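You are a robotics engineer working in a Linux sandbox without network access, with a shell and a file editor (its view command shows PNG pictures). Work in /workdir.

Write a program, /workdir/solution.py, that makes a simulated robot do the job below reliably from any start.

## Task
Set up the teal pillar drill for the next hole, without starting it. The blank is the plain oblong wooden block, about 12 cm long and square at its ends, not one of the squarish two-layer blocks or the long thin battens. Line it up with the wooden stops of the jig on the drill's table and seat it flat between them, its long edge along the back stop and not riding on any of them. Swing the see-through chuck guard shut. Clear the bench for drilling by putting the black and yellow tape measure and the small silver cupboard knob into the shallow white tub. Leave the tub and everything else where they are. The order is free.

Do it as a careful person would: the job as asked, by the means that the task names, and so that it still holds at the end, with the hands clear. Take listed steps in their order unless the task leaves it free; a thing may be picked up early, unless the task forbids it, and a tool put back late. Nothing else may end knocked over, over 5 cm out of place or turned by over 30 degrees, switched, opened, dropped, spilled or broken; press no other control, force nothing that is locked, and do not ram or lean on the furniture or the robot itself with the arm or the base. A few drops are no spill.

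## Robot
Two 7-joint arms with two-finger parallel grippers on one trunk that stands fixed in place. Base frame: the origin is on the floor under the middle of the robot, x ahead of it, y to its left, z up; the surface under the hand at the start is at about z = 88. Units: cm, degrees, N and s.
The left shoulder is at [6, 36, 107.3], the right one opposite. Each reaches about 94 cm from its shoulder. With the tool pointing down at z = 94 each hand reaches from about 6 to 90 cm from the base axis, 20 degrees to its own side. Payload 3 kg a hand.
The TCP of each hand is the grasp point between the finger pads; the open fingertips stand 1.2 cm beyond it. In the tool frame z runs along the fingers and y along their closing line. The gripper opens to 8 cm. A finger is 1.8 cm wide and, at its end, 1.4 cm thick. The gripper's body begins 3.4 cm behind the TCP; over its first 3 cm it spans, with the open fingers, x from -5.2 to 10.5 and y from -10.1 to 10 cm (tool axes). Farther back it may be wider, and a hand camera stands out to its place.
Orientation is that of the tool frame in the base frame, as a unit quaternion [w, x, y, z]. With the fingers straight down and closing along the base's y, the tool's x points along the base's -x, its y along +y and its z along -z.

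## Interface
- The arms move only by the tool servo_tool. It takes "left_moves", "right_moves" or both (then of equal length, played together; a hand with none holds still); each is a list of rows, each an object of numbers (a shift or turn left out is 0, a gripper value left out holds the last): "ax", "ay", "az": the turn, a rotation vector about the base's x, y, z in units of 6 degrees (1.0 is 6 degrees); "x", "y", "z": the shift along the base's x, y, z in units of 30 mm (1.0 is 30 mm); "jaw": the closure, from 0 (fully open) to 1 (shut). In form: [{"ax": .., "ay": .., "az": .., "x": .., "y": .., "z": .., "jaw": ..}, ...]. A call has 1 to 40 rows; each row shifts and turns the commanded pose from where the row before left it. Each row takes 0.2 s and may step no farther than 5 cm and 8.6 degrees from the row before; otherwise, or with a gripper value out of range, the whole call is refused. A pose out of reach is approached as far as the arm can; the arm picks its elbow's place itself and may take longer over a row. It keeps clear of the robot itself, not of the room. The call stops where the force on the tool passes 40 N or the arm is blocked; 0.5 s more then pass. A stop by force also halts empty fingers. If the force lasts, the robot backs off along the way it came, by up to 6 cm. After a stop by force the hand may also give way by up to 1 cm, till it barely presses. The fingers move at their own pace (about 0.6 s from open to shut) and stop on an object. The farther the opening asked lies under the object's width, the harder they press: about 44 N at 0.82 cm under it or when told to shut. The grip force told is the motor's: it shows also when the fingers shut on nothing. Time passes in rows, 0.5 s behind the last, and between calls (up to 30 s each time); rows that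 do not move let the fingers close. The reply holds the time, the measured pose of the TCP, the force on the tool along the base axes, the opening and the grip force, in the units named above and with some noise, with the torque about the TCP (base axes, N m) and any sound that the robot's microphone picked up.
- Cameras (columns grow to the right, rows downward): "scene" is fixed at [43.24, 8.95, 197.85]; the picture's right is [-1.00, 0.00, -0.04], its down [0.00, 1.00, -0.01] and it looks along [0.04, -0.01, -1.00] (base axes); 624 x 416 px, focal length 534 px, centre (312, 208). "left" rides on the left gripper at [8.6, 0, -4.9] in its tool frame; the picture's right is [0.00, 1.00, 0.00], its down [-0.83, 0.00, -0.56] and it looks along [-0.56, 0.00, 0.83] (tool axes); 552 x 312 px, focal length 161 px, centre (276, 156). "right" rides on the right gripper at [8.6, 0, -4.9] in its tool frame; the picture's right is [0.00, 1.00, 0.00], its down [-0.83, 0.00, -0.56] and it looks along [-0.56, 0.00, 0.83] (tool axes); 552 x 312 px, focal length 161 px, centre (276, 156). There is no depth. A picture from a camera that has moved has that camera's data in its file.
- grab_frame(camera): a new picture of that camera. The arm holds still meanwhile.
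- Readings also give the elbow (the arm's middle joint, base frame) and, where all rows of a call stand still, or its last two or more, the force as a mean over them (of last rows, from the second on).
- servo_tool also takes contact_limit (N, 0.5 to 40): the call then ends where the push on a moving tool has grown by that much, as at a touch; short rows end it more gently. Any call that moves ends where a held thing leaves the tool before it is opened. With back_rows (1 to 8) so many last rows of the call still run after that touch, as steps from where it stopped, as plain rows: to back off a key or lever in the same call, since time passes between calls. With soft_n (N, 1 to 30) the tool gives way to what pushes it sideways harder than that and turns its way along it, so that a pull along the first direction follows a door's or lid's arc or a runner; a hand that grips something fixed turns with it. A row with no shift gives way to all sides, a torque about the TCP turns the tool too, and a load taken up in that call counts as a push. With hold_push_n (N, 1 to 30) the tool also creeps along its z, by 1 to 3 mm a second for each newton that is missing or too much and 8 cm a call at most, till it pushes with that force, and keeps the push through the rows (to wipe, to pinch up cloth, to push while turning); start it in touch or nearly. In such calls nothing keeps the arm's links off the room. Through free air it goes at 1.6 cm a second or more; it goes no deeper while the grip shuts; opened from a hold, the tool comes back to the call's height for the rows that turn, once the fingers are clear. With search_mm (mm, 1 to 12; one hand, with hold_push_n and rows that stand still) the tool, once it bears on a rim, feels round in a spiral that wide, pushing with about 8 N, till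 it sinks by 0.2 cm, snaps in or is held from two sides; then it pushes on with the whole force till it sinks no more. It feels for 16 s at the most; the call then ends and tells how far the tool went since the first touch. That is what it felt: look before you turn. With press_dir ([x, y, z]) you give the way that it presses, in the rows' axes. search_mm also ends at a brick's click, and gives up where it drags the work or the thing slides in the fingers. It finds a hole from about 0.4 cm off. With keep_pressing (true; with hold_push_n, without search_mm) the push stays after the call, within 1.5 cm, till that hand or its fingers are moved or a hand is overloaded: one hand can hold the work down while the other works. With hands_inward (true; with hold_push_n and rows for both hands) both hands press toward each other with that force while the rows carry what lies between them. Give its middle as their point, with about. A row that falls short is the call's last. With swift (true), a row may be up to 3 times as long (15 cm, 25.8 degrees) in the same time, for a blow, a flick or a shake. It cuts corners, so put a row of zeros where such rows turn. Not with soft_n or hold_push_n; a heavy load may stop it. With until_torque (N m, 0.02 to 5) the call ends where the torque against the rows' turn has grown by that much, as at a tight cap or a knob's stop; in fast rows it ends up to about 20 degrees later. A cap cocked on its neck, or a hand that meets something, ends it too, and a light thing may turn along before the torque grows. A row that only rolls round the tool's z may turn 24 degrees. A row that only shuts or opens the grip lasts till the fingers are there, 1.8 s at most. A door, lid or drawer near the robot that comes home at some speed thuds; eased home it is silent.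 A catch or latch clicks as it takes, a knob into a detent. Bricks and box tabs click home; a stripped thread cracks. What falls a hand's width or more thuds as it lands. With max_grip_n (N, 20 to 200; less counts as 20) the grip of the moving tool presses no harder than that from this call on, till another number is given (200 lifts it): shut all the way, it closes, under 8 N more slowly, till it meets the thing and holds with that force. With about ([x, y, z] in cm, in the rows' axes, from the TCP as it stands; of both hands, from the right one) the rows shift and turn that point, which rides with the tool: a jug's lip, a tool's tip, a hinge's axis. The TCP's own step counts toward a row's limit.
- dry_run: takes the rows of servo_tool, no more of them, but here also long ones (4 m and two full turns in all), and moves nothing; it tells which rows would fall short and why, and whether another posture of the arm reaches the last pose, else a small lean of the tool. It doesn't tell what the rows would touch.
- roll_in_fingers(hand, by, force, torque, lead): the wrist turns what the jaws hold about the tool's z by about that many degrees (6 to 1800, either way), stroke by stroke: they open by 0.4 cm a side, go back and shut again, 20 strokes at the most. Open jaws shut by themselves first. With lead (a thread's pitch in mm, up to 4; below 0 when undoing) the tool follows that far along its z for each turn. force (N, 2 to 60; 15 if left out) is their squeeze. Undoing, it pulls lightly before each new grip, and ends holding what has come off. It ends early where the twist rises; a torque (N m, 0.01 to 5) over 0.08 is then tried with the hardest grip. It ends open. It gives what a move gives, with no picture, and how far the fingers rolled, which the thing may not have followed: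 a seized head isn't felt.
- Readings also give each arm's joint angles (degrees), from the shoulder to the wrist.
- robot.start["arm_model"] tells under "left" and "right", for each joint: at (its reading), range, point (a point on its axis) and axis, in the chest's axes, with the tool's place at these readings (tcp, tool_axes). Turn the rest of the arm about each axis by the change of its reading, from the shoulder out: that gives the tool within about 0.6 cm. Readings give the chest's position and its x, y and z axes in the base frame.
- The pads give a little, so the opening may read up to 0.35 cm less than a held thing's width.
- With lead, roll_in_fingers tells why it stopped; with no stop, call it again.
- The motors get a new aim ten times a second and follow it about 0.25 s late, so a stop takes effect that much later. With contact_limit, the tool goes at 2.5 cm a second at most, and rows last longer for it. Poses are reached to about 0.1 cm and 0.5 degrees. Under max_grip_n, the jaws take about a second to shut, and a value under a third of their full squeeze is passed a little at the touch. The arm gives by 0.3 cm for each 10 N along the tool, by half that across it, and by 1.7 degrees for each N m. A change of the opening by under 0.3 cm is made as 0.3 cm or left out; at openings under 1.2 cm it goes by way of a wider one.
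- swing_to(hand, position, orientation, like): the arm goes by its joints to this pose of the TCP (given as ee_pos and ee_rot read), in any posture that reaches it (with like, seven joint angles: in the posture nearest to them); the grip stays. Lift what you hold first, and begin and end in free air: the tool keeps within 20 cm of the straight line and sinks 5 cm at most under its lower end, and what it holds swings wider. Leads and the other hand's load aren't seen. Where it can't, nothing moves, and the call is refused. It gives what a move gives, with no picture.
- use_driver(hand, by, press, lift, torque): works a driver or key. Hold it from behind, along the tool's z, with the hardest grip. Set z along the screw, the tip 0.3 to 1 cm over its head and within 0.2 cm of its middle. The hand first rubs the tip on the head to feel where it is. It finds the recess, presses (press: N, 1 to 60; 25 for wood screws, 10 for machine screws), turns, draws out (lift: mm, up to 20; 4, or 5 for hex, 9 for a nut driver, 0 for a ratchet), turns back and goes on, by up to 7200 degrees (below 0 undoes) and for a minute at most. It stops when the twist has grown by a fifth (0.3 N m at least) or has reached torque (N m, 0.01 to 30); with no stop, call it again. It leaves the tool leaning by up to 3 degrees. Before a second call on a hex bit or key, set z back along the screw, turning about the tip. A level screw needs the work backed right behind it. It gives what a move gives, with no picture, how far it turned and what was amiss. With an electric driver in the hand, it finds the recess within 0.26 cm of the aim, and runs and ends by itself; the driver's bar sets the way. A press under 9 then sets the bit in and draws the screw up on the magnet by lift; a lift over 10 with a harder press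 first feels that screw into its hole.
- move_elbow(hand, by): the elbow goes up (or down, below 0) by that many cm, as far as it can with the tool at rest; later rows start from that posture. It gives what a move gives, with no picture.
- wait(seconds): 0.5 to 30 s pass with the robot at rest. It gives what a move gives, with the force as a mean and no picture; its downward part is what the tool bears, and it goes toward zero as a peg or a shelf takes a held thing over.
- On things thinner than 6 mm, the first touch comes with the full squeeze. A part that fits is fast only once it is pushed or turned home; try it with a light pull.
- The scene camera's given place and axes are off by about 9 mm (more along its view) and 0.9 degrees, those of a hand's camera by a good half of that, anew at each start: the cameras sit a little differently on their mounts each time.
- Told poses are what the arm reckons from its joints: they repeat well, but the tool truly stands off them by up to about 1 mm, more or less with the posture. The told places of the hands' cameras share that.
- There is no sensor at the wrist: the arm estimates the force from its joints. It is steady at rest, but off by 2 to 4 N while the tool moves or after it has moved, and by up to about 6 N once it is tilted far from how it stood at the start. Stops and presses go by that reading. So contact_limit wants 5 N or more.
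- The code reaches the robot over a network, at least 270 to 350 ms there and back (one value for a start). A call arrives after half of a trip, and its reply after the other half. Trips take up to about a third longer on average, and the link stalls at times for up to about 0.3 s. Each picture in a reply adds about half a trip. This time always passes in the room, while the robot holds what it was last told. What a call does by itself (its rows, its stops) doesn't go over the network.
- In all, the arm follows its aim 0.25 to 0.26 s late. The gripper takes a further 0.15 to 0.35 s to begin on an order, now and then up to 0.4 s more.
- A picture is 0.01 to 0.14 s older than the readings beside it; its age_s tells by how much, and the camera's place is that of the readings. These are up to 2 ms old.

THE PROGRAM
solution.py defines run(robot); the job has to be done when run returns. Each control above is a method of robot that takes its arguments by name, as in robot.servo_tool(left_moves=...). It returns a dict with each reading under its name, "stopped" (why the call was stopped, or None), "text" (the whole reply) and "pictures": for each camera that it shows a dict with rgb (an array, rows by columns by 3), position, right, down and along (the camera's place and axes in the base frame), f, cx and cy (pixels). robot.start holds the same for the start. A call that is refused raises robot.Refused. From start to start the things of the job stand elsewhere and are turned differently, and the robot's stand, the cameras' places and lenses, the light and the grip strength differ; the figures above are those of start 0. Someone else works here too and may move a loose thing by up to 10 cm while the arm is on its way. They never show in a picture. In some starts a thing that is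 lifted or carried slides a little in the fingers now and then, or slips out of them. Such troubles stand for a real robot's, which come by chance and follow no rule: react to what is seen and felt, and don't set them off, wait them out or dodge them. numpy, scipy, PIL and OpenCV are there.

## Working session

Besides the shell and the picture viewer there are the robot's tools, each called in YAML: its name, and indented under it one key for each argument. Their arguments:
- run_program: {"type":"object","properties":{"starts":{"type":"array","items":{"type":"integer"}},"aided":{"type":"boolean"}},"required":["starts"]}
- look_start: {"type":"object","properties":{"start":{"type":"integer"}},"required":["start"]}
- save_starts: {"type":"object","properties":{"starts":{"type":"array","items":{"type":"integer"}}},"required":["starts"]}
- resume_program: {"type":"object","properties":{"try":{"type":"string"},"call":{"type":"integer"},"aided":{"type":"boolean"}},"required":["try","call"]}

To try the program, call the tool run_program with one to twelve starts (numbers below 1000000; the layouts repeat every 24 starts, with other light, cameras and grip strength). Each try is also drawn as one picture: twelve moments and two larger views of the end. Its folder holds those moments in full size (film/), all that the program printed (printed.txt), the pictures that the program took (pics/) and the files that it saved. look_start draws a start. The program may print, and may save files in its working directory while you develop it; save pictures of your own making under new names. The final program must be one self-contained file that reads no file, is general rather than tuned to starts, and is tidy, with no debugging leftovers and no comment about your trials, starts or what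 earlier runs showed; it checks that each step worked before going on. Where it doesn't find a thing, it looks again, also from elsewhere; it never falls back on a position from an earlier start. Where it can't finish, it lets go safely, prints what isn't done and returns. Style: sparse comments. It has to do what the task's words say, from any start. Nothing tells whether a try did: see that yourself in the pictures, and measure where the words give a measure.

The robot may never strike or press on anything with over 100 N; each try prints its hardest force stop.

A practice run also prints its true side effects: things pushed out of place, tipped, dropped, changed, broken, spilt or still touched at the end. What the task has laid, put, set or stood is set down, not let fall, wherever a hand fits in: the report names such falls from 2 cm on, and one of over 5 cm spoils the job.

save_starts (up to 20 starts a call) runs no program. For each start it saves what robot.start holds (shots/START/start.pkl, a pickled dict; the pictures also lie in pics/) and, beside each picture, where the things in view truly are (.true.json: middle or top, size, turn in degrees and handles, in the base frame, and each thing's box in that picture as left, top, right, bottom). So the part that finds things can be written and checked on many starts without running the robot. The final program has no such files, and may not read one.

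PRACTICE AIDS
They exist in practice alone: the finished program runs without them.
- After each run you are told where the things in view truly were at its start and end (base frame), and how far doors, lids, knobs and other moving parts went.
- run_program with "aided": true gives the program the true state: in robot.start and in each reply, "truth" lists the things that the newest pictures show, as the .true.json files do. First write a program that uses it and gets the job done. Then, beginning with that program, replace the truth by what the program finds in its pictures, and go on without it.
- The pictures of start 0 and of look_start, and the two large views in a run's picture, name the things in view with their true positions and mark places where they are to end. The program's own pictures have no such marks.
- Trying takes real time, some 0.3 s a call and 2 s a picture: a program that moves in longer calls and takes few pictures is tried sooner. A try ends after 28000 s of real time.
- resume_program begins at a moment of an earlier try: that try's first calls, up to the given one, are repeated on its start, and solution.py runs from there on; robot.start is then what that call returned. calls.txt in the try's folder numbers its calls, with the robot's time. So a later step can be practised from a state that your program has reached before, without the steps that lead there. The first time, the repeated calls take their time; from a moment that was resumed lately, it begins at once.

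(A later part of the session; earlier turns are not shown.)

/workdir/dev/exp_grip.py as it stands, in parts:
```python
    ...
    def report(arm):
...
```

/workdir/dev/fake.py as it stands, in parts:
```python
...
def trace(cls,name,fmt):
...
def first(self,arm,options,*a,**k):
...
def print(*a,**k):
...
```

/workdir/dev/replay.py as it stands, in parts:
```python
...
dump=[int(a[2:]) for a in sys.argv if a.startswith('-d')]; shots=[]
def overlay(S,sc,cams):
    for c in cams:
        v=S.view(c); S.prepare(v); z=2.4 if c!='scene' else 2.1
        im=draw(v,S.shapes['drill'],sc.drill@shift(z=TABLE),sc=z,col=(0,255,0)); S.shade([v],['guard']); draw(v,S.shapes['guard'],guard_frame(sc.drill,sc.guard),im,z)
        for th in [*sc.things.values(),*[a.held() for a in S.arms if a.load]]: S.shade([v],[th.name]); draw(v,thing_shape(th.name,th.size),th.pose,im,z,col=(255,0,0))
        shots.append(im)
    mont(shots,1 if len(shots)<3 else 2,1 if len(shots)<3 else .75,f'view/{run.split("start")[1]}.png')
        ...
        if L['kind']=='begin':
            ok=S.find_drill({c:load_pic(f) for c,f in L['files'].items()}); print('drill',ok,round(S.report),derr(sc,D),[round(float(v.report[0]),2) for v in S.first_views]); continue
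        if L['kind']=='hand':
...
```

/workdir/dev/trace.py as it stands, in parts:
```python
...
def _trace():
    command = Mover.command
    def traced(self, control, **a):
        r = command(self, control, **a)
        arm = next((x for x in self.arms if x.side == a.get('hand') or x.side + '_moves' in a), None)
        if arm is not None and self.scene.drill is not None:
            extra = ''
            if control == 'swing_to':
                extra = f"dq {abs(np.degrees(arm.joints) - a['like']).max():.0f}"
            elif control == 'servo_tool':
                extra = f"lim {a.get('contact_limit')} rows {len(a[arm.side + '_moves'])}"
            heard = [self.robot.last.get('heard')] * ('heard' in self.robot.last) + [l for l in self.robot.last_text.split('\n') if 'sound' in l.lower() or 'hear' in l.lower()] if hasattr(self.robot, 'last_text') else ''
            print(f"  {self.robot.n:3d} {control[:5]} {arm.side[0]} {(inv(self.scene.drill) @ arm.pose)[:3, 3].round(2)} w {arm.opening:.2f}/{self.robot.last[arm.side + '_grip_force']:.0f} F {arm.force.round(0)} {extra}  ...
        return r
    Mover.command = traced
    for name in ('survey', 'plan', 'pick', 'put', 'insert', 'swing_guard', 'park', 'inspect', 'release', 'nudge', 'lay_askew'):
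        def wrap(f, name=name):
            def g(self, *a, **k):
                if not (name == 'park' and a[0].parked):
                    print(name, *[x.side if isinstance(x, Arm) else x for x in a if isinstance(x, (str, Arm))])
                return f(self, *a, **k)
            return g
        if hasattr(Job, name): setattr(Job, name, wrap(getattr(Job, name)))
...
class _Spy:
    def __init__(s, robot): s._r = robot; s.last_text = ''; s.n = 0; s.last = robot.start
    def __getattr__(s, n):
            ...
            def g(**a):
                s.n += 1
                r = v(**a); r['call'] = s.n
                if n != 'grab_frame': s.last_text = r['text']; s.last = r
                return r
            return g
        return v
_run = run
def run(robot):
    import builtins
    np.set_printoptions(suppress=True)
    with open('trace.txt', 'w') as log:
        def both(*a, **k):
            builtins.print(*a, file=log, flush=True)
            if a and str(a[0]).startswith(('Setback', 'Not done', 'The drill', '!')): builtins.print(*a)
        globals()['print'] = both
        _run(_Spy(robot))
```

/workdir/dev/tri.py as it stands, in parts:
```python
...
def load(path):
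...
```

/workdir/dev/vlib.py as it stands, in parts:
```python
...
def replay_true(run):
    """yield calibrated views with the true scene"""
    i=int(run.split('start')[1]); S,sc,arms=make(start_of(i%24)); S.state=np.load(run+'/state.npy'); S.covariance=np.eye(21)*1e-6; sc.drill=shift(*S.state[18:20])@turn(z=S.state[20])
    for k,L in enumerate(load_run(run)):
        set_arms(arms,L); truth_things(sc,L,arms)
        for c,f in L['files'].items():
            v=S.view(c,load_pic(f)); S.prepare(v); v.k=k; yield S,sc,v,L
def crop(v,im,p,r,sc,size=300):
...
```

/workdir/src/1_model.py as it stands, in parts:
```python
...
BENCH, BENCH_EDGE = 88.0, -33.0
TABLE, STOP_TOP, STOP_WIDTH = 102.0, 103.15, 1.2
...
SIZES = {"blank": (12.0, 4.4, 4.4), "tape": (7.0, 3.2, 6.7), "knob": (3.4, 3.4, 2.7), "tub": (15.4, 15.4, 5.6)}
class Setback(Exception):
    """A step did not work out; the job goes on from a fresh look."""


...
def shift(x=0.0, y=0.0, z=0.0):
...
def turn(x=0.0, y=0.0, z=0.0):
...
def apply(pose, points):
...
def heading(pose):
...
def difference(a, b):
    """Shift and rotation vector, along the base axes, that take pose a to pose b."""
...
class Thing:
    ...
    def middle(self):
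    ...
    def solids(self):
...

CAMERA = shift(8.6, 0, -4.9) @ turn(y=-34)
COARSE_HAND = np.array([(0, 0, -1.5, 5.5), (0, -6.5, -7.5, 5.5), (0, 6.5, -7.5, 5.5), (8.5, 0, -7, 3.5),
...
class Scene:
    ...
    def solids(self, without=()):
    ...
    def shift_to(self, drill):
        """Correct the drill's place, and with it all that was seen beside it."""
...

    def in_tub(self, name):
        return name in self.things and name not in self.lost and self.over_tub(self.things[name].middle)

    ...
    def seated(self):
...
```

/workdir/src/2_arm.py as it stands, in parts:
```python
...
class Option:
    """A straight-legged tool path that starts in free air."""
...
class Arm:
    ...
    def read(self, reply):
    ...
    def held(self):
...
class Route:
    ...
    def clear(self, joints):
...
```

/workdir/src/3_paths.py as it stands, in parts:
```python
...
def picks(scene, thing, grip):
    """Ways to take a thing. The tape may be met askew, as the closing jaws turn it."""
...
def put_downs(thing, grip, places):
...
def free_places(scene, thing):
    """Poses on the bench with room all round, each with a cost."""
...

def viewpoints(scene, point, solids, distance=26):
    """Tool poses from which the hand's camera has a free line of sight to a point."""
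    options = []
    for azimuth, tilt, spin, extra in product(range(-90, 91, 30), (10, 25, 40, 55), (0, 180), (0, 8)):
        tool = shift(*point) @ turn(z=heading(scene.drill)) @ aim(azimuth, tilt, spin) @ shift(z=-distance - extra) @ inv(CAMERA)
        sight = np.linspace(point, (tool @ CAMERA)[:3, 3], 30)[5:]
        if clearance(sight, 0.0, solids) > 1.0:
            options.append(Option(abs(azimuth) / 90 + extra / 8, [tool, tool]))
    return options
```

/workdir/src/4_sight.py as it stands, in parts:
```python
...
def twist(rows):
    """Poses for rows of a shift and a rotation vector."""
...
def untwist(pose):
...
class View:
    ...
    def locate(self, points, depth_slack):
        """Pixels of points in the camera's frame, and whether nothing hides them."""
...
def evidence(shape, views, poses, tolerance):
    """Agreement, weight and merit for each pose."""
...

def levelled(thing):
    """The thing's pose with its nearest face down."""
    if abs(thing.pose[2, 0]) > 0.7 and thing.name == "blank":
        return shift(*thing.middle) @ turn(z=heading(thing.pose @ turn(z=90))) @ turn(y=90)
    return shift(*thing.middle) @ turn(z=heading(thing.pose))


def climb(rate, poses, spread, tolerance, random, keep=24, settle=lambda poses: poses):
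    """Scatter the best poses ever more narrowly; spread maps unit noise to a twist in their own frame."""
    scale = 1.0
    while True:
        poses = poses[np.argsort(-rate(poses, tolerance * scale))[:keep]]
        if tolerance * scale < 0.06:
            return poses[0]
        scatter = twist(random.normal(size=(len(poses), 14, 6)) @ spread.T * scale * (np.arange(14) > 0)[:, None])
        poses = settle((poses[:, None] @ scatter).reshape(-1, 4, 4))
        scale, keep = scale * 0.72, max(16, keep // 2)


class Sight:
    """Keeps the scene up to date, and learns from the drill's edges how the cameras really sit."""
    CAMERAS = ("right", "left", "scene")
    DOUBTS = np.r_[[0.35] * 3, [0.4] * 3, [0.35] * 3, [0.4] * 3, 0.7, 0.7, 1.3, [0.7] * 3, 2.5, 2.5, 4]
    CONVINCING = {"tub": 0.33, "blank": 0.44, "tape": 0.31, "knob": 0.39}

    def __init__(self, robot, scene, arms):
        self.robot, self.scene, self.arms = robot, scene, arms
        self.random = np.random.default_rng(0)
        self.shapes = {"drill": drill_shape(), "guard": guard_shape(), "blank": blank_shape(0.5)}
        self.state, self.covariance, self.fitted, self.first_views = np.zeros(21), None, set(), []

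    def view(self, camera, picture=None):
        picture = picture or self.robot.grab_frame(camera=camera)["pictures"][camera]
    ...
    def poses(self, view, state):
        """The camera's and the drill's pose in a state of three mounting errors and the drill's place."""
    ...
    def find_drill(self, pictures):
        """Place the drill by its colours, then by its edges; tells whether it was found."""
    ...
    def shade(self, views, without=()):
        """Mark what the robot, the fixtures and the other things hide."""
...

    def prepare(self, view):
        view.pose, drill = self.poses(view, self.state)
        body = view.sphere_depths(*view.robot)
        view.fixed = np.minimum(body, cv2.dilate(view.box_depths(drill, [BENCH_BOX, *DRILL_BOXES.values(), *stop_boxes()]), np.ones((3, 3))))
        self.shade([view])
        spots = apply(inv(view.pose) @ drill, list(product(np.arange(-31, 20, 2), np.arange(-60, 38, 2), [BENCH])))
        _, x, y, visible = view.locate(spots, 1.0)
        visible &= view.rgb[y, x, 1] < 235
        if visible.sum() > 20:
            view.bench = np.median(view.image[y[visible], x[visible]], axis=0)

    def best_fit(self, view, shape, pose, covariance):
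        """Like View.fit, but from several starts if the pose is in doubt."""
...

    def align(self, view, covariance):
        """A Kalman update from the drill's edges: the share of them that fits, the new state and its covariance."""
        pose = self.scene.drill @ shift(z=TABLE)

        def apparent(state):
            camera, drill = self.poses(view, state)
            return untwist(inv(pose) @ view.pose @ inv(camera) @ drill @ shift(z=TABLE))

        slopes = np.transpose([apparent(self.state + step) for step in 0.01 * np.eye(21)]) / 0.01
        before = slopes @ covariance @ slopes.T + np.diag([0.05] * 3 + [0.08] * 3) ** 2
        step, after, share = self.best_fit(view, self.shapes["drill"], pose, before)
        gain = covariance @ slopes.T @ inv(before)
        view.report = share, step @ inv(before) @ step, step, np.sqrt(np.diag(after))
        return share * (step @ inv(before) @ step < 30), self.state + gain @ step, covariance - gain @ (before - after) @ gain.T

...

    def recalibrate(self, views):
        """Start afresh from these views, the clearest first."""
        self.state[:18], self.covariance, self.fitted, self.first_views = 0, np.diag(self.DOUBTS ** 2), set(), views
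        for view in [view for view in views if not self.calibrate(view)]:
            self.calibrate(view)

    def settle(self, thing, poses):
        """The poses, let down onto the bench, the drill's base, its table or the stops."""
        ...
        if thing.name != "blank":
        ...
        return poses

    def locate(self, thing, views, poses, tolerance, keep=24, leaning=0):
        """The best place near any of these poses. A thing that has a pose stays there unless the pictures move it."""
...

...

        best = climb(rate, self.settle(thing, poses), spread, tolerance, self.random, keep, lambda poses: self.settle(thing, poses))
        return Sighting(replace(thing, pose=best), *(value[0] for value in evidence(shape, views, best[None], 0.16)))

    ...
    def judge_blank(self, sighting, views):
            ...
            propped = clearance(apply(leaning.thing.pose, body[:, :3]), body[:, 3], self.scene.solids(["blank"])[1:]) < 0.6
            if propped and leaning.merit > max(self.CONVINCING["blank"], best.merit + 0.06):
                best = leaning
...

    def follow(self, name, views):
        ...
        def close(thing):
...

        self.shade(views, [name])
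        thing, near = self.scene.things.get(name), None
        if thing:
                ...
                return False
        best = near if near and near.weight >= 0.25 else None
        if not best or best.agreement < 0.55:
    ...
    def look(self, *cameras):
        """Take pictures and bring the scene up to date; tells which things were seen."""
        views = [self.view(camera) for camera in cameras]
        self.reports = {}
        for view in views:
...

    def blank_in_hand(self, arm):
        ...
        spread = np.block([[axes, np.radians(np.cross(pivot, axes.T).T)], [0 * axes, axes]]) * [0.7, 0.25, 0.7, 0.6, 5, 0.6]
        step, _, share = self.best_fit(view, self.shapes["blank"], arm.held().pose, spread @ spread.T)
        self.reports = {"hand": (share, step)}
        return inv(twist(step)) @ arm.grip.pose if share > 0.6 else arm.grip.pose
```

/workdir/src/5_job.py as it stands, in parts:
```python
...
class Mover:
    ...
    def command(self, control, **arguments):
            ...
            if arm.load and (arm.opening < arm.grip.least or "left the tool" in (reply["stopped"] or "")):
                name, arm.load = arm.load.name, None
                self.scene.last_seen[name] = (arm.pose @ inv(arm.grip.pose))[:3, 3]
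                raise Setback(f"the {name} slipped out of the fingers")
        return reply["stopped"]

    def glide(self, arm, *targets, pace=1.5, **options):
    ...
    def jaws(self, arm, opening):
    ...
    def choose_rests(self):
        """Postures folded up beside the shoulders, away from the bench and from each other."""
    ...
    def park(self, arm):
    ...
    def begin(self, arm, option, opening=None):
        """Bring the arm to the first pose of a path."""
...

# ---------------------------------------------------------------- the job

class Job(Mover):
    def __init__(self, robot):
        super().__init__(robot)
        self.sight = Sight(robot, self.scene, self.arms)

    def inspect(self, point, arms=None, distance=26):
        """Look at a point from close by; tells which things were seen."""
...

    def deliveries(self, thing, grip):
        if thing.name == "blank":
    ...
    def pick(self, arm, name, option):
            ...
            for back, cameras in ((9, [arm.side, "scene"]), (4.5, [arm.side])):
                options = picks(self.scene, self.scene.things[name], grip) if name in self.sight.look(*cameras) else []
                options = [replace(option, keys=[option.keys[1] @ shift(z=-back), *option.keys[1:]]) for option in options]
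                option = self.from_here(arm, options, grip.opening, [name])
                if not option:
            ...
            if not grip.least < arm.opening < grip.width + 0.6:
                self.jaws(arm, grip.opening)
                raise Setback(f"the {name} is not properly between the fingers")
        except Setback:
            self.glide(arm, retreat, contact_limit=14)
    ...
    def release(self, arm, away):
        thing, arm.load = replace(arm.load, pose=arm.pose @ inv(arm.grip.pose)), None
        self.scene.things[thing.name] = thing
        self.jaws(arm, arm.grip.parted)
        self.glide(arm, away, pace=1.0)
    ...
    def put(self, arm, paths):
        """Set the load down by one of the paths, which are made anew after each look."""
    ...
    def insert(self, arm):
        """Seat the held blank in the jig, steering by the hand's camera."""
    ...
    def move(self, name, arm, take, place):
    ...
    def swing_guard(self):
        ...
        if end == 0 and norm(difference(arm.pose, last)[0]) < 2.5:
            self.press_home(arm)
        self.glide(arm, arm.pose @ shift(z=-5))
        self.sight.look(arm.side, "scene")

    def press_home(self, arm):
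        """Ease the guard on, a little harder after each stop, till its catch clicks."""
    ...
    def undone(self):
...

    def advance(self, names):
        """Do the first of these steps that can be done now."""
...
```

View /workdir/view/a.png

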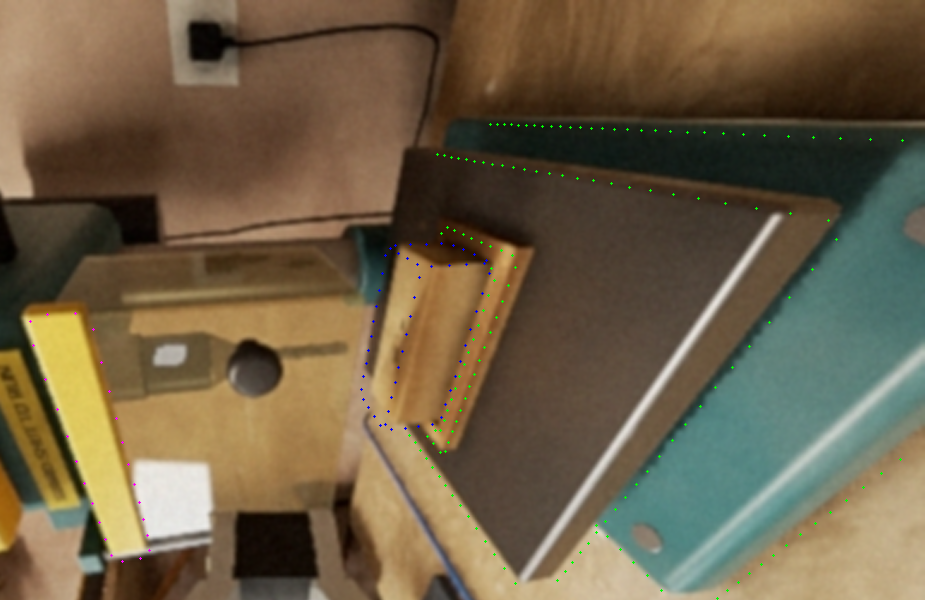

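```bash
cd /workdir && python - <<'EOF'
p='/workdir/src/4_sight.py'; s=open(p).read()
a=s.index('    def align(self, view, covariance):'); b=s.index('    def recalibrate(self')
s=s[:a]+'''    def align(self, view, doubt):
        """A Kalman update from the drill's edges, with this much new doubt about the camera's mount."""
        pose, own = self.scene.drill @ shift(z=TABLE), np.arange(21) // 6 == self.CAMERAS.index(view.camera)

        def apparent(state):
            camera, drill = self.poses(view, state)
            return untwist(inv(pose) @ view.pose @ inv(camera) @ drill @ shift(z=TABLE))

        covariance = self.covariance + np.diag(own * doubt * self.DOUBTS) ** 2
        slopes = np.transpose([apparent(self.state + step) for step in 0.01 * np.eye(21)]) / 0.01
        before = slopes @ (covariance + np.diag(own * np.resize([0.1] * 3 + [0.15] * 3, 21)) ** 2) @ slopes.T + 0.05 ** 2 * np.eye(6)
        step, after, share = self.best_fit(view, self.shapes["drill"], pose, before)
        gain = covariance @ slopes.T @ inv(before)
        view.report = share, step @ inv(before) @ step, step, np.sqrt(np.diag(after))
        return SimpleNamespace(share=share * (step @ inv(before) @ step < 30), state=self.state + gain @ step,
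                               covariance=covariance - gain @ (before - after) @ gain.T,
                               camera=shift(z=TABLE) @ inv(pose @ twist(step)) @ view.pose)

    def calibrate(self, view):
        """Learn from a picture, doubting its camera anew if it fits badly. The fixed camera has only one thing to tell."""
        self.prepare(view, self.poses(view, self.state)[0])
        fit = self.align(view, 0.1)
        if fit.share < 0.8 and evidence(self.shapes["drill"], [view], (self.scene.drill @ shift(z=TABLE))[None], 0)[1] > 0.3:
            second = self.align(view, 1.0)
            if second.share > max(fit.share + 0.15, 0.88):
                fit = second
                self.fitted.discard(view.camera)
        if fit.share > 0.75 and not (view.camera == "scene" and "scene" in self.fitted):
            self.state, self.covariance = fit.state, fit.covariance
            self.scene.shift_to(self.poses(view, self.state)[1])
            self.fitted.add(view.camera)
            self.prepare(view, self.scene.drill @ fit.camera)
        return fit.share > 0.75

'''+s[b:]
s=s.replace('''    def prepare(self, view):
        view.pose, drill = self.poses(view, self.state)
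''','''    def prepare(self, view, pose):
        view.pose, drill = pose, self.scene.drill
''')
a=s.index('        self.shade(views, [name])\n        thing, near'); b=s.index('        best = near if near and near.weight >= 0.25')
s=s[:a]+'''        def track(views):
            return self.locate(replace(thing, pose=levelled(thing)), views, levelled(thing)[None], 0.6)

        self.shade(views, [name])
        thing, near = self.scene.things.get(name), None
        if thing:
            near = track(close(thing))
            if near.weight < 0.45 and not (name == "blank" and self.scene.seated()):
                near = track(views)
                if norm(near.thing.middle - thing.middle) < 1 and name not in self.scene.lost and not close(thing):
                    near.thing = thing
            if near.weight < 0.25 and name not in self.scene.lost:
                return False
'''+s[b:]
s=s.replace('''        step, _, share = self.best_fit(view, self.shapes["blank"], arm.held().pose, spread @ spread.T)
''','''        firm, slid = (self.best_fit(view, self.shapes["blank"], arm.held().pose, spread * scale @ (spread * scale).T)
                      for scale in ([0.4, 1, 0.25, 1, 0.1, 1], 1))
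        step, _, share = slid if slid[2] > firm[2] + 0.07 else firm
''')
open(p,'w').write(s)
EOF
sed -i 's/S.prepare(v)/S.prepare(v,S.poses(v,S.state)[0])/' dev/vlib.py; sed -i 's/v=S.view(c); S.prepare(v);/v=S.view(c); S.calibrate(v);/' dev/replay.py
export OMP_NUM_THREADS=1; (python dev/replay.py runs/010_start{2,3,5} > /tmp/a.txt 2>&1 & python dev/replay.py runs/010_start{7,11,14} > /tmp/b.txt 2>&1; wait); cat /tmp/a.txt /tmp/b.txt
```

```text
===== runs/010_start2
drill True 39 [-0.24  0.32  0.34] [0.92, 0.99, 0.75]
1 s  | blank a0.64 w0.9 e0.1 y0* | tape a0.60 w0.5 e0.2 y3* | knob LOST | tub a0.80 w0.9 e0.1* 3.4s
2 ls  | blank a0.80 w0.5 e0.2 y-0 | tape a0.68 w0.8 e0.3 y-2 | knob LOST | tub a0.86 w1.1 e0.2 3.6s
recal [-0.1   0.28  0.28] [(0.99, 1), (0.54, 0), (0.87, 1), (0.86, 0), (0.99, 1), (0.75, 2)]
bad 2 hand max err [0.06 0.05 0.11 0.4  0.22 0.08] state change [ 0.    0.02  0.02 -0.01 -0.05  0.07 -0.16  0.06  0.16 -0.01  0.2   0.34] drill [-0.    0.13  0.17] 96s
===== runs/010_start3
drill True 48 [ 0.05 -0.44 -0.31] [0.96, 1.0, 0.88]
recal [ 0.05  0.06 -0.1 ] [(0.9, 0), (0.89, 4), (0.89, 1), (0.99, 14), (0.99, 4), (0.92, 1)]
19 rs  | tape a0.66 w0.8 e0.2 y-0 | knob a0.79 w0.4 e0.8 BAD (3.4, 3.4, 2.7) [  2.15 -32.02  89.75] 1.000 | tub a0.90 w1.0 e0.3 1.6s
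21 rs  | knob a0.85 w0.4 e0.8 BAD (3.4, 3.4, 2.7) [  2.15 -32.03  89.75] 1.000 | tub a0.80 w0.5 e0.1 1.5s
bad 2 hand max err [0.12 0.1  0.11 0.54 0.22 0.08] state change [-0.12 -0.05  0.03 -0.05  0.03 -0.3  -0.05  0.06 -0.06  0.1   0.04 -0.17] drill [0.01 0.15 0.07] 46s
===== runs/010_start5
drill True 46 [-0.21  0.05  0.1 ] [0.96, 0.98, 0.99]
recal [-0.07 -0.06  0.1 ] [(0.99, 1), (0.99, 7), (0.93, 2), (0.96, 0), (1.0, 1), (0.99, 4)]
bad 0 hand max err [0.07 0.06 0.1  0.42 0.79 0.06] state change [-0.04 -0.03  0.13  0.06 -0.01 -0.   -0.04  0.14  0.04  0.02  0.04 -0.04] drill [-0.07  0.    0.1 ] 54s
===== runs/010_start7
drill True 46 [ 0.38 -0.07 -0.23] [0.95, 0.99, 0.88]
recal [0.24 0.16 0.02] [(0.94, 2), (0.98, 3), (0.99, 2), (0.99, 1), (1.0, 1), (0.93, 3)]
bad 0 hand max err [0.11 0.17 0.12 0.45 0.23 0.09] state change [-0.17 -0.28 -0.04 -0.04  0.06  0.09 -0.01 -0.1  -0.11  0.02  0.01 -0.04] drill [0.11 0.11 0.03] 54s
===== runs/010_start11
drill True 43 [-0.54 -0.14  0.16] [0.97, 0.97, 0.93]
recal [-0.    0.12  0.19] [(0.99, 1), (0.93, 3), (0.96, 2), (1.0, 0), (0.96, 3), (0.94, 5)]
10 r  | blank a0.86 w0.9 e0.2 y0 | knob a0.75 w0.8 e0.8 BAD (3.4, 3.4, 2.7) [-30.24 -10.37  89.35] 1.000 1.3s
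bad 1 hand max err [0.09 0.05 0.1  0.06 0.21 0.08] state change [ 0.02  0.06  0.1   0.21 -0.06  0.21 -0.08  0.06  0.06 -0.06  0.11  0.1 ] drill [0.05 0.21 0.11] 46s
===== runs/010_start14
drill True 40 [ 0.13 -0.14 -0.18] [0.88, 0.91, 0.84]
recal [ 0.14 -0.08  0.06] [(0.99, 4), (0.99, 11), (0.87, 1), (0.87, 0), (0.91, 4), (0.88, 1)]
bad 0 hand max err [0.05 0.08 0.18 0.26 0.55 0.02] state change [-0.08 -0.02  0.01  0.04  0.04 -0.   -0.04  0.    0.18  0.18  0.14  0.02] drill [0.1  0.04 0.02] 83s
```

```bash
cd /workdir && python - <<'EOF'
p='/workdir/src/5_job.py'; s=open(p).read()
s=s.replace('''                name, arm.load = arm.load.name, None
                self.scene.last_seen[name] = (arm.pose @ inv(arm.grip.pose))[:3, 3]
                raise Setback(f"the {name} slipped out of the fingers")
''','''                thing, arm.load = arm.held(), None
                self.scene.things[thing.name] = replace(thing, pose=self.scene.settle(thing, levelled(thing)[None])[0])
                self.scene.lost.add(thing.name)
                raise Setback(f"the {thing.name} slipped out of the fingers")
''')
a=s.index('    def inspect(self'); b=s.index('    def deliveries')
s=s[:a]+'''    def inspect(self, point, arms=None):
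        """Look at a point from close by, if an arm can."""
        options = viewpoints(self.scene, point, self.scene.solids())
        found = [(self.first(arm, options, 8, steps=1, margin=2.5), arm) for arm in arms or self.arms]
        found = [(option.cost + 2 * arm.parked, arm, option) for option, arm in found if option]
        if found:
            _, arm, option = min(found, key=lambda item: item[0])
            self.begin(arm, option, 8)
            self.sight.look(arm.side, "scene")
        return bool(found)

    def overview(self):
        for arm in self.arms:
            self.park(arm)
        self.sight.look("scene")

    def survey(self):
        """Find the drill, and measure it with each hand's camera."""
        pictures = self.robot.start["pictures"]
        while not self.sight.find_drill(pictures):
            pictures = {}
            if any([self.glide(arm, shift(-5, -6 * arm.mirror, 2) @ arm.pose @ turn(y=-10), contact_limit=10) for arm in self.arms]) \\
                    or abs(self.arms[0].pose[2, 2]) < 0.8:
                raise Setback("the drill was not found")
        views = self.sight.views
        self.choose_rests()
        self.overview()
        views = self.sight.views + views
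        for arm in self.arms:
            if self.inspect(apply(self.scene.drill, [(-10, -4, TABLE)])[0], [arm]):
                views.insert(0, self.sight.views[0])
        self.sight.recalibrate(views)
        self.surveyed = True

    def search(self, name):
        """Look for a lost thing: where it was last, then all over the bench."""
        spots = [None, *apply(self.scene.drill, SEARCH_SPOTS)]
        if name in self.scene.things:
            spots.insert(0, self.scene.things[name].middle + [0, 0, 3])
        for spot in spots:
            if name not in self.scene.lost:
                return
            self.overview() if spot is None else self.inspect(spot)
        if name in self.scene.lost:
            self.sight.convincing[name] *= 0.85
            raise Setback(f"the {name} was not found", 3)

'''+s[b:]
s=s.replace('''        self.sight = Sight(robot, self.scene, self.arms)
''','''        self.sight = Sight(robot, self.scene, self.arms)
        self.surveyed = False
''')
s=s.replace('''# ---------------------------------------------------------------- the job

''','''# ---------------------------------------------------------------- the job

SEARCH_SPOTS = [(-23, -5, 95), (-10, -30, 95), (-15, -50, 95), (-3, 0, 105), (-20, 22, 95), (10, -25, 95)]


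''')
s=s.replace('''                options = picks(self.scene, self.scene.things[name], grip) if name in self.sight.look(*cameras) else []
''','''                self.sight.look(*cameras)
                options = [] if name in self.scene.lost else picks(self.scene, self.scene.things[name], grip)
''')
s=s.replace('''                self.jaws(arm, grip.opening)
                raise Setback(f"the {name} is not properly''','''                self.jaws(arm, grip.opening)
                self.scene.lost.add(name)
                raise Setback(f"the {name} is not properly''')
s=s.replace('''        thing, arm.load = replace(arm.load, pose=arm.pose @ inv(arm.grip.pose)), None
        self.scene.things[thing.name] = thing
''','''        self.scene.things[arm.load.name], arm.load = arm.held(), None
''')
a=s.index('    def advance(self, names)'); b=s.index('def run(robot)')
s=s[:a]+'''    def attempt(self, step):
        if step == "guard":
            return self.swing_guard()
        for name in [step] + ["tub"] * (step != "blank"):
            self.search(name)
        if step in self.undone():
            plan = self.plan(step)
            if not plan:
                raise Setback(f"no way was found to move the {step}", 3)
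            self.move(step, *plan)

    def free_hands(self):
        for arm in self.arms:
            if arm.load:
                self.put(arm, lambda: put_downs(arm.load, arm.grip, free_places(self.scene, arm.held())[:60]))

    def let_go(self):
        """Lower whatever is still held till it touches, open the hand and draw both arms back."""
        for arm in self.arms:
            if arm.load:
                self.glide(arm, shift(z=BENCH - arm.held().middle[2]) @ arm.pose, contact_limit=7, pace=0.5)
                self.release(arm, arm.pose @ shift(z=-6))
        self.overview()

    def carefully(self, action, *arguments):
        """Run an action; after a setback, look around. Gives the effort that it used up."""
        try:
            action(*arguments)
            return 1
        except (Setback, self.robot.Refused) as setback:
            print("Setback:", setback.args[0])
            if self.scene.drill is not None:
                self.sight.look(*[arm.side for arm in self.arms if not arm.parked], "scene")
            return getattr(setback, "effort", 1)

    def work(self):
        for _ in range(3):
            if not self.surveyed:
                self.carefully(self.survey)
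        if self.scene.drill is None:
            return print("Not done: the whole job, as the drill was not found")
        for name in SIZES:
            self.carefully(self.search, name)
        efforts = dict.fromkeys(("blank", "knob", "tape", "guard"), 0)
        for check in (self.let_go, self.let_go, self.let_go):
            while steps := [step for step in self.undone() if efforts[step] < 12]:
                step = min((step for step in steps if step != "guard" or "blank" not in steps), key=lambda step: efforts[step] // 4)
                if any(arm.load for arm in self.arms):
                    efforts[step] += self.carefully(self.free_hands) / 2
                else:
                    efforts[step] += self.carefully(self.attempt, step)
            self.carefully(check)
            if not self.undone() and all(arm.parked for arm in self.arms):
                break
        print("Not done: " + ", ".join(self.undone()) if self.undone() else "The drill is set up.")


'''+s[b:]
s=s.replace('''        for check in (self.let_go, self.let_go, self.let_go):''','''        for _ in range(3):''').replace("self.carefully(check)","self.carefully(self.let_go)")
s=s.replace('''            self.press_home(arm)
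''','''            self.press_home(arm)
        if norm(difference(arm.pose, last)[0]) < 2.5:
            self.scene.guard = end
''')
open(p,'w').write(s)

p='/workdir/src/1_model.py'; s=open(p).read()
s=s.replace('''    """A step did not work out; the job goes on from a fresh look."""
''','''    """A step did not work out; the job goes on from a fresh look. Effort counts towards giving the step up."""

    def __init__(self, reason, effort=1):
        super().__init__(reason)
        self.effort = effort
''')
q=open('/workdir/src/4_sight.py').read()
a=q.index('    def settle(self'); b=q.index('    def locate(self, thing'); settle=q[a:b]; q=q[:a]+q[b:]
s=s.replace('    def in_tub(self, name):',settle.replace('self.scene.','self.')+'    def in_tub(self, name):')
a=q.index('def levelled'); b=q.index('def climb'); lev=q[a:b]; q=q[:a]+q[b:]
s=s.replace('CAMERA = shift(8.6',lev+'CAMERA = shift(8.6')
open(p,'w').write(s)
q=q.replace('self.settle(','self.scene.settle(')
q=q.replace('''    CONVINCING = {"tub": 0.33, "blank": 0.44, "tape": 0.31, "knob": 0.39}
''','').replace('self.CONVINCING','self.convincing').replace('''        self.state, self.covariance, self.fitted, self.first_views = np.zeros(21), None, set(), []
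''','''        self.convincing = {"tub": 0.33, "blank": 0.44, "tape": 0.31, "knob": 0.39}
        self.state, self.covariance, self.fitted, self.views = np.zeros(21), None, set(), []
''').replace("self.fitted, self.first_views = 0","self.fitted, self.views = 0")
q=q.replace('''        """Take pictures and bring the scene up to date; tells which things were seen."""
        views = [self.view(camera) for camera in cameras]
''','''        """Take pictures and bring the scene up to date."""
        for view in self.views:
            view.maps.clear()
        views = self.views = [self.view(camera) for camera in cameras]
''')
open('/workdir/src/4_sight.py','w').write(q)
p='/workdir/src/3_paths.py'; s=open(p).read()
s=s.replace('def viewpoints(scene, point, solids, distance=26):','def viewpoints(scene, point, solids):').replace('shift(z=-distance - extra)','shift(z=-26 - extra)').replace('Option(abs(azimuth) / 90 + extra / 8,','Option(abs(azimuth) / 90 + extra / 8 + max(tilt - 35, 0) / 10,')
open(p,'w').write(s)
EOF
sed -i 's/S.first_views/S.views/g' dev/replay.py
python - <<'EOF'
p='/workdir/dev/replay.py'; s=open(p).read()
s=s.replace("[round(float(v.report[0]),2) for v in S.views]); continue","[round(float(v.report[0]),2) for v in S.views]); fv=S.views; continue").replace("[S.view('scene')]+S.views","[S.view('scene')]+fv")
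open(p,'w').write(s)
EOF
cat > dev/record.py <<'EOF'


import json as _json
_NAMES = {'fixing block': 'blank', 'tape measure': 'tape', 'cupboard knob': 'knob', 'shallow white tub': 'tub'}
def _record():
    log, state = [], {'replies': [], 'drill': None}
    def wrap(name, kind):
        f = getattr(Sight, name)
        def g(self, *a):
            t0 = _time.process_time()
            arms = {x.side: dict(pose=x.pose.tolist(), joints=x.joints.tolist(), opening=x.opening, load=x.load and [x.load.name, list(x.load.size)], grip=x.load and x.grip.pose.tolist()) for x in self.arms}
            self.robot.frames = [self.robot.start] if kind == 'begin' else []
            r = f(self, *a)
            replies = self.robot.frames
            T = {t['name']: t for x in replies for t in x.get('truth', [])}
            log.append(dict(kind=kind, pics=[(x.get('call', 0), c) for x in replies for c in x['pictures']], truth=list(T.values()), arms=arms))
            with open('looks.json', 'w') as o: _json.dump(log, o)
            sc = self.scene
            if 'drill jig' in T: state['drill'] = shift(*T['drill jig']['top'][:2]) @ turn(z=T['drill jig']['yaw'] + 90)
            line = f"  [{len(log) - 1}] {kind} {''.join(c[0] for x in replies for c in x['pictures'])}"
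            if sc.drill is None: print(line); return r
            if kind != 'hand': line += ' fit ' + ','.join(f'{v.report[0]:.2f}' for v in self.views)
            if state['drill'] is not None:
                e = inv(state['drill']) @ sc.drill; line += f" D{np.round([*e[:2, 3], heading(e)], 2)}"
            if kind == 'hand':
                P = a[0].pose @ inv(r); Q = inv(sc.drill) @ P
                line += f" share {self.reports['hand'][0]:.2f} step {self.reports['hand'][1].round(2)} at {Q[:3, 3].round(2)} up {Q[2, :2].round(3)}"
                if 'fixing block' in T: line += f" true {(inv(state['drill']) @ shift(*T['fixing block']['centre']))[:3, 3].round(2)} tilt {T['fixing block']['tilt']}"
            if kind == 'look':
                bad = ''
                for n, m in _NAMES.items():
                    if m in [x.load.name for x in self.arms if x.load]: continue
                    if m in sc.lost: line += f' |{m} LOST'; continue
                    if m not in self.reports or not self.reports[m][1]: continue
                    near, best = self.reports[m]; P = sc.things[m].pose
                    line += f" |{m} a{best.agreement:.2f} w{best.weight:.1f}" + (f"*{(inv(sc.drill) @ P)[:3, 3].round(1)}" if best is not near else '')
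                    if n in T:
                        e = norm(P[:3, 3] - T[n]['centre']); line += f" e{e:.1f}"
                        if e > 1.5 and len(log) > 4: bad += f" {m} off {e:.1f}"
                line += f" g{sc.guard:.0f}"
                if 'chuck guard' in T and abs(T['chuck guard']['now'] - sc.guard) > 7: bad += f" guard {sc.guard} vs {T['chuck guard']['now']}"
                if bad: print(f'! look {len(log) - 1}:' + bad)
            print(line, f'{_time.process_time() - t0:.1f}s')
            return r
        setattr(Sight, name, g)
    wrap('find_drill', 'begin'); wrap('look', 'look'); wrap('blank_in_hand', 'hand')
_record()
EOF
python - <<'EOF'
p='/workdir/dev/trace.py'; s=open(p).read()
s=s.replace("                if n != 'grab_frame': s.last_text = r['text']; s.last = r\n","                if n != 'grab_frame': s.last_text = r['text']; s.last = r\n                else: s.frames.append(r)\n").replace("s.n = 0;","s.n = 0; s.frames = [];")
s=s.replace("('survey', 'plan',","('survey', 'search', 'let_go', 'plan',")
open(p,'w').write(s)
EOF
./build.sh trace; cat dev/fake.py
```

```text
1759 solution.py
exec(open('/workdir/dev/lib.py').read())
import time,re
exec(open('/workdir/dev/stub_sight.py').read())
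class Fake:
    fake=True
    class Refused(Exception): pass
    def __init__(s,i,rng=None):
        s.start=start_of(i); T=truth_of(i); s.D=true_drill(T); s.guard=90.; s.T=T
        s.arms={k:Arm(k,s.start) for k in('left','right')}
        for a in s.arms.values(): a.pose=a.forward(a.joints[None])[0][0]; a.low=a.low-np.radians(4); a.high=a.high+np.radians(4); a.held=None
        s.things={k:Thing(k,shift(*T[n]['centre'])@turn(z=T[n]['yaw']),SIZES[k]) for n,k in NAMES.items()}
        s.start['truth']=s.truth(); s.calls=0
    def truth(s):
        out=[s.T['drill jig'],dict(name='chuck guard',now=s.guard)]
        for n,k in NAMES.items():
            t=s.things[k]; out.append(dict(name=n,centre=t.middle.tolist(),yaw=heading(t.pose),foot_top_z=[0,t.size[2]]))
        return out
    def reply(s,stopped=None):
        r=dict(stopped=stopped,text='click' if s.guard<1 else ''); s.calls+=1
        for k,a in s.arms.items():
            if a.held: a.held[0].pose=a.pose@a.held[1]
            x,y,z,w=Rotation.from_matrix(a.pose[:3,:3]).as_quat()
            r.update({k+'_ee_pos':a.pose[:3,3].tolist(),k+'_ee_rot':[w,x,y,z],k+'_joint angles':np.degrees(a.joints),k+'_grip_width':a.opening,k+'_ft_force':[0,0,0]})
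        return r
    def grab_frame(s,camera): return dict(truth=s.truth())
    def wait(s,seconds): return s.reply()
    def swing_to(s,hand,position,orientation,like):
        a=s.arms[hand]; a.joints=np.radians(like); s.trail.append(a.joints); a.pose=a.forward(a.joints[None])[0][0]; return s.reply()
    def servo_tool(s,left_moves=None,right_moves=None,**o):
        a=s.arms['left' if left_moves else 'right']; pose=a.pose.copy()
        for r in left_moves or right_moves:
            if 'jaw' in r:
                w=8*(1-r['jaw'])
                if a.held and w>a.opening+.3:
                    t=a.held[0]; a.held=None; t.pose=shift(*t.middle)@turn(z=heading(t.pose)); p=(inv(s.D)@t.pose)[:3,3]
                    if abs(p[:2]).max()<3: t.pose=s.D@shift(0,0,104.2)@turn(z=90)
                    else: t.pose[2,3]=88+t.size[2]/2+.7*(norm(t.middle[:2]-s.things['tub'].middle[:2])<7)
                    print('      release',t.name,p.round(1))
                if not a.held:
                    for t in s.things.values():
                        if norm(t.middle-a.pose[:3,3])<(5.5 if t.name=='blank' else 2) and w<t.size[1] and t.name!='tub': a.held=(t,inv(a.pose)@t.pose)
                a.opening=max(w,a.held[0].size[1] if a.held else 0); continue
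            pose[:3,3]+=3*np.array([r['x'],r['y'],r['z']]); pose[:3,:3]=turn(*(6*np.array([r['ax'],r['ay'],r['az']])))[:3,:3]@pose[:3,:3]
            q,ok=a.inverse(pose[None],a.joints[None],10); a.joints=q[0]; a.pose=a.forward(q)[0][0]
            if not ok[0]: print('      SHORT',norm(a.pose[:3,3]-pose[:3,3]).round(2),np.degrees(q[0]).round())
            if a.opening<.1:
                tip=apply(inv(s.D@shift(*HINGE))@a.pose,[(x,y,1.2) for x in(-.9,.9) for y in (-1.4,1.4)])
                if 113<tip[0,2]<126 and norm(tip[:,:2],axis=1).min()<15: s.guard=max(0,min(s.guard,np.degrees(np.arctan2(-tip[:,0],-tip[:,1])).min()+(2 if norm(tip[:,:2],axis=1).mean()<11 else -13)))
        return s.reply()
def trace(cls,name,fmt):
    f=getattr(cls,name)
    def g(self,*a,**k):
        t=time.time(); r=f(self,*a,**k); print('  ',name,fmt(self,a,r),f'{time.time()-t:.1f}s',flush=True); return r
    setattr(cls,name,g)
def show_plan(self,a,r):
    if not r: return f'{a[0]} NONE'
    arm,take,place=r; g=take.detail; return f"{a[0]} {arm.side} cost {take.cost:.1f} grip {g.pose[:3,3].round(1)} tilt {np.degrees(np.arctan2(g.pose[0,2],-g.pose[2,2])):.0f} relay {None if place is None else ((inv(self.scene.drill)@place)[:2,3].round(),round(heading(inv(self.scene.drill)@place)))}"
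trace(Job,'plan',show_plan); trace(Job,'swing_guard',lambda s,a,r:s.scene.guard); trace(Job,'survey',lambda s,a,r:'')
_travel=Mover.travel
def travel(self,arm,goal):
    t=time.time(); self.robot.trail=[arm.joints]; _travel(self,arm,goal)
    if arm.load:
        q=np.concatenate([np.linspace(a,b,12) for a,b in zip(self.robot.trail,self.robot.trail[1:])]); L=inv(self.scene.drill)@arm.forward(q)[0]@inv(arm.grip.pose); p=L[:,:3,3]
        ds=norm(np.gradient(p,axis=0),axis=1); h=p[:,2]-88-arm.load.size[2]/2; ins=p[:,0]+33
        print(f'      carry {arm.load.name} {arm.side} n {len(self.robot.trail)-1} len {ds.sum():.0f} hmax {h.max():.0f} umin {p[:,0].min():.0f} risky {ds[ins<0.6*h].sum():.0f} tilt {np.degrees(np.arccos(L[:,2,2].clip(-1,1))).max():.0f} {time.time()-t:.0f}s')
Mover.travel=travel
_first=Mover.first
def first(self,arm,options,*a,**k):
    r=_first(self,arm,options,*a,**k)
    if r and isinstance(r.detail,Insertion) and arm.load: print('      ',arm.side,r.detail,round(r.cost,1))
    return r
Mover.first=first
_print=print; seen_setbacks=[]
def print(*a,**k):
    if a and 'in hand' in str(a[0]): return
    _print(*a,**k)
    if a and a[0]=='Setback:':
        seen_setbacks.append(1)
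        if len(seen_setbacks)>2: raise KeyboardInterrupt
if __name__=='__main__':
    for i in map(int,sys.argv[1:]):
        print('== start',i); t=time.time(); f=Fake(i); seen_setbacks.clear()
        try: run(f)
        except KeyboardInterrupt: print('GAVE UP')
        print('  calls',f.calls,f'{time.time()-t:.0f}s')
```

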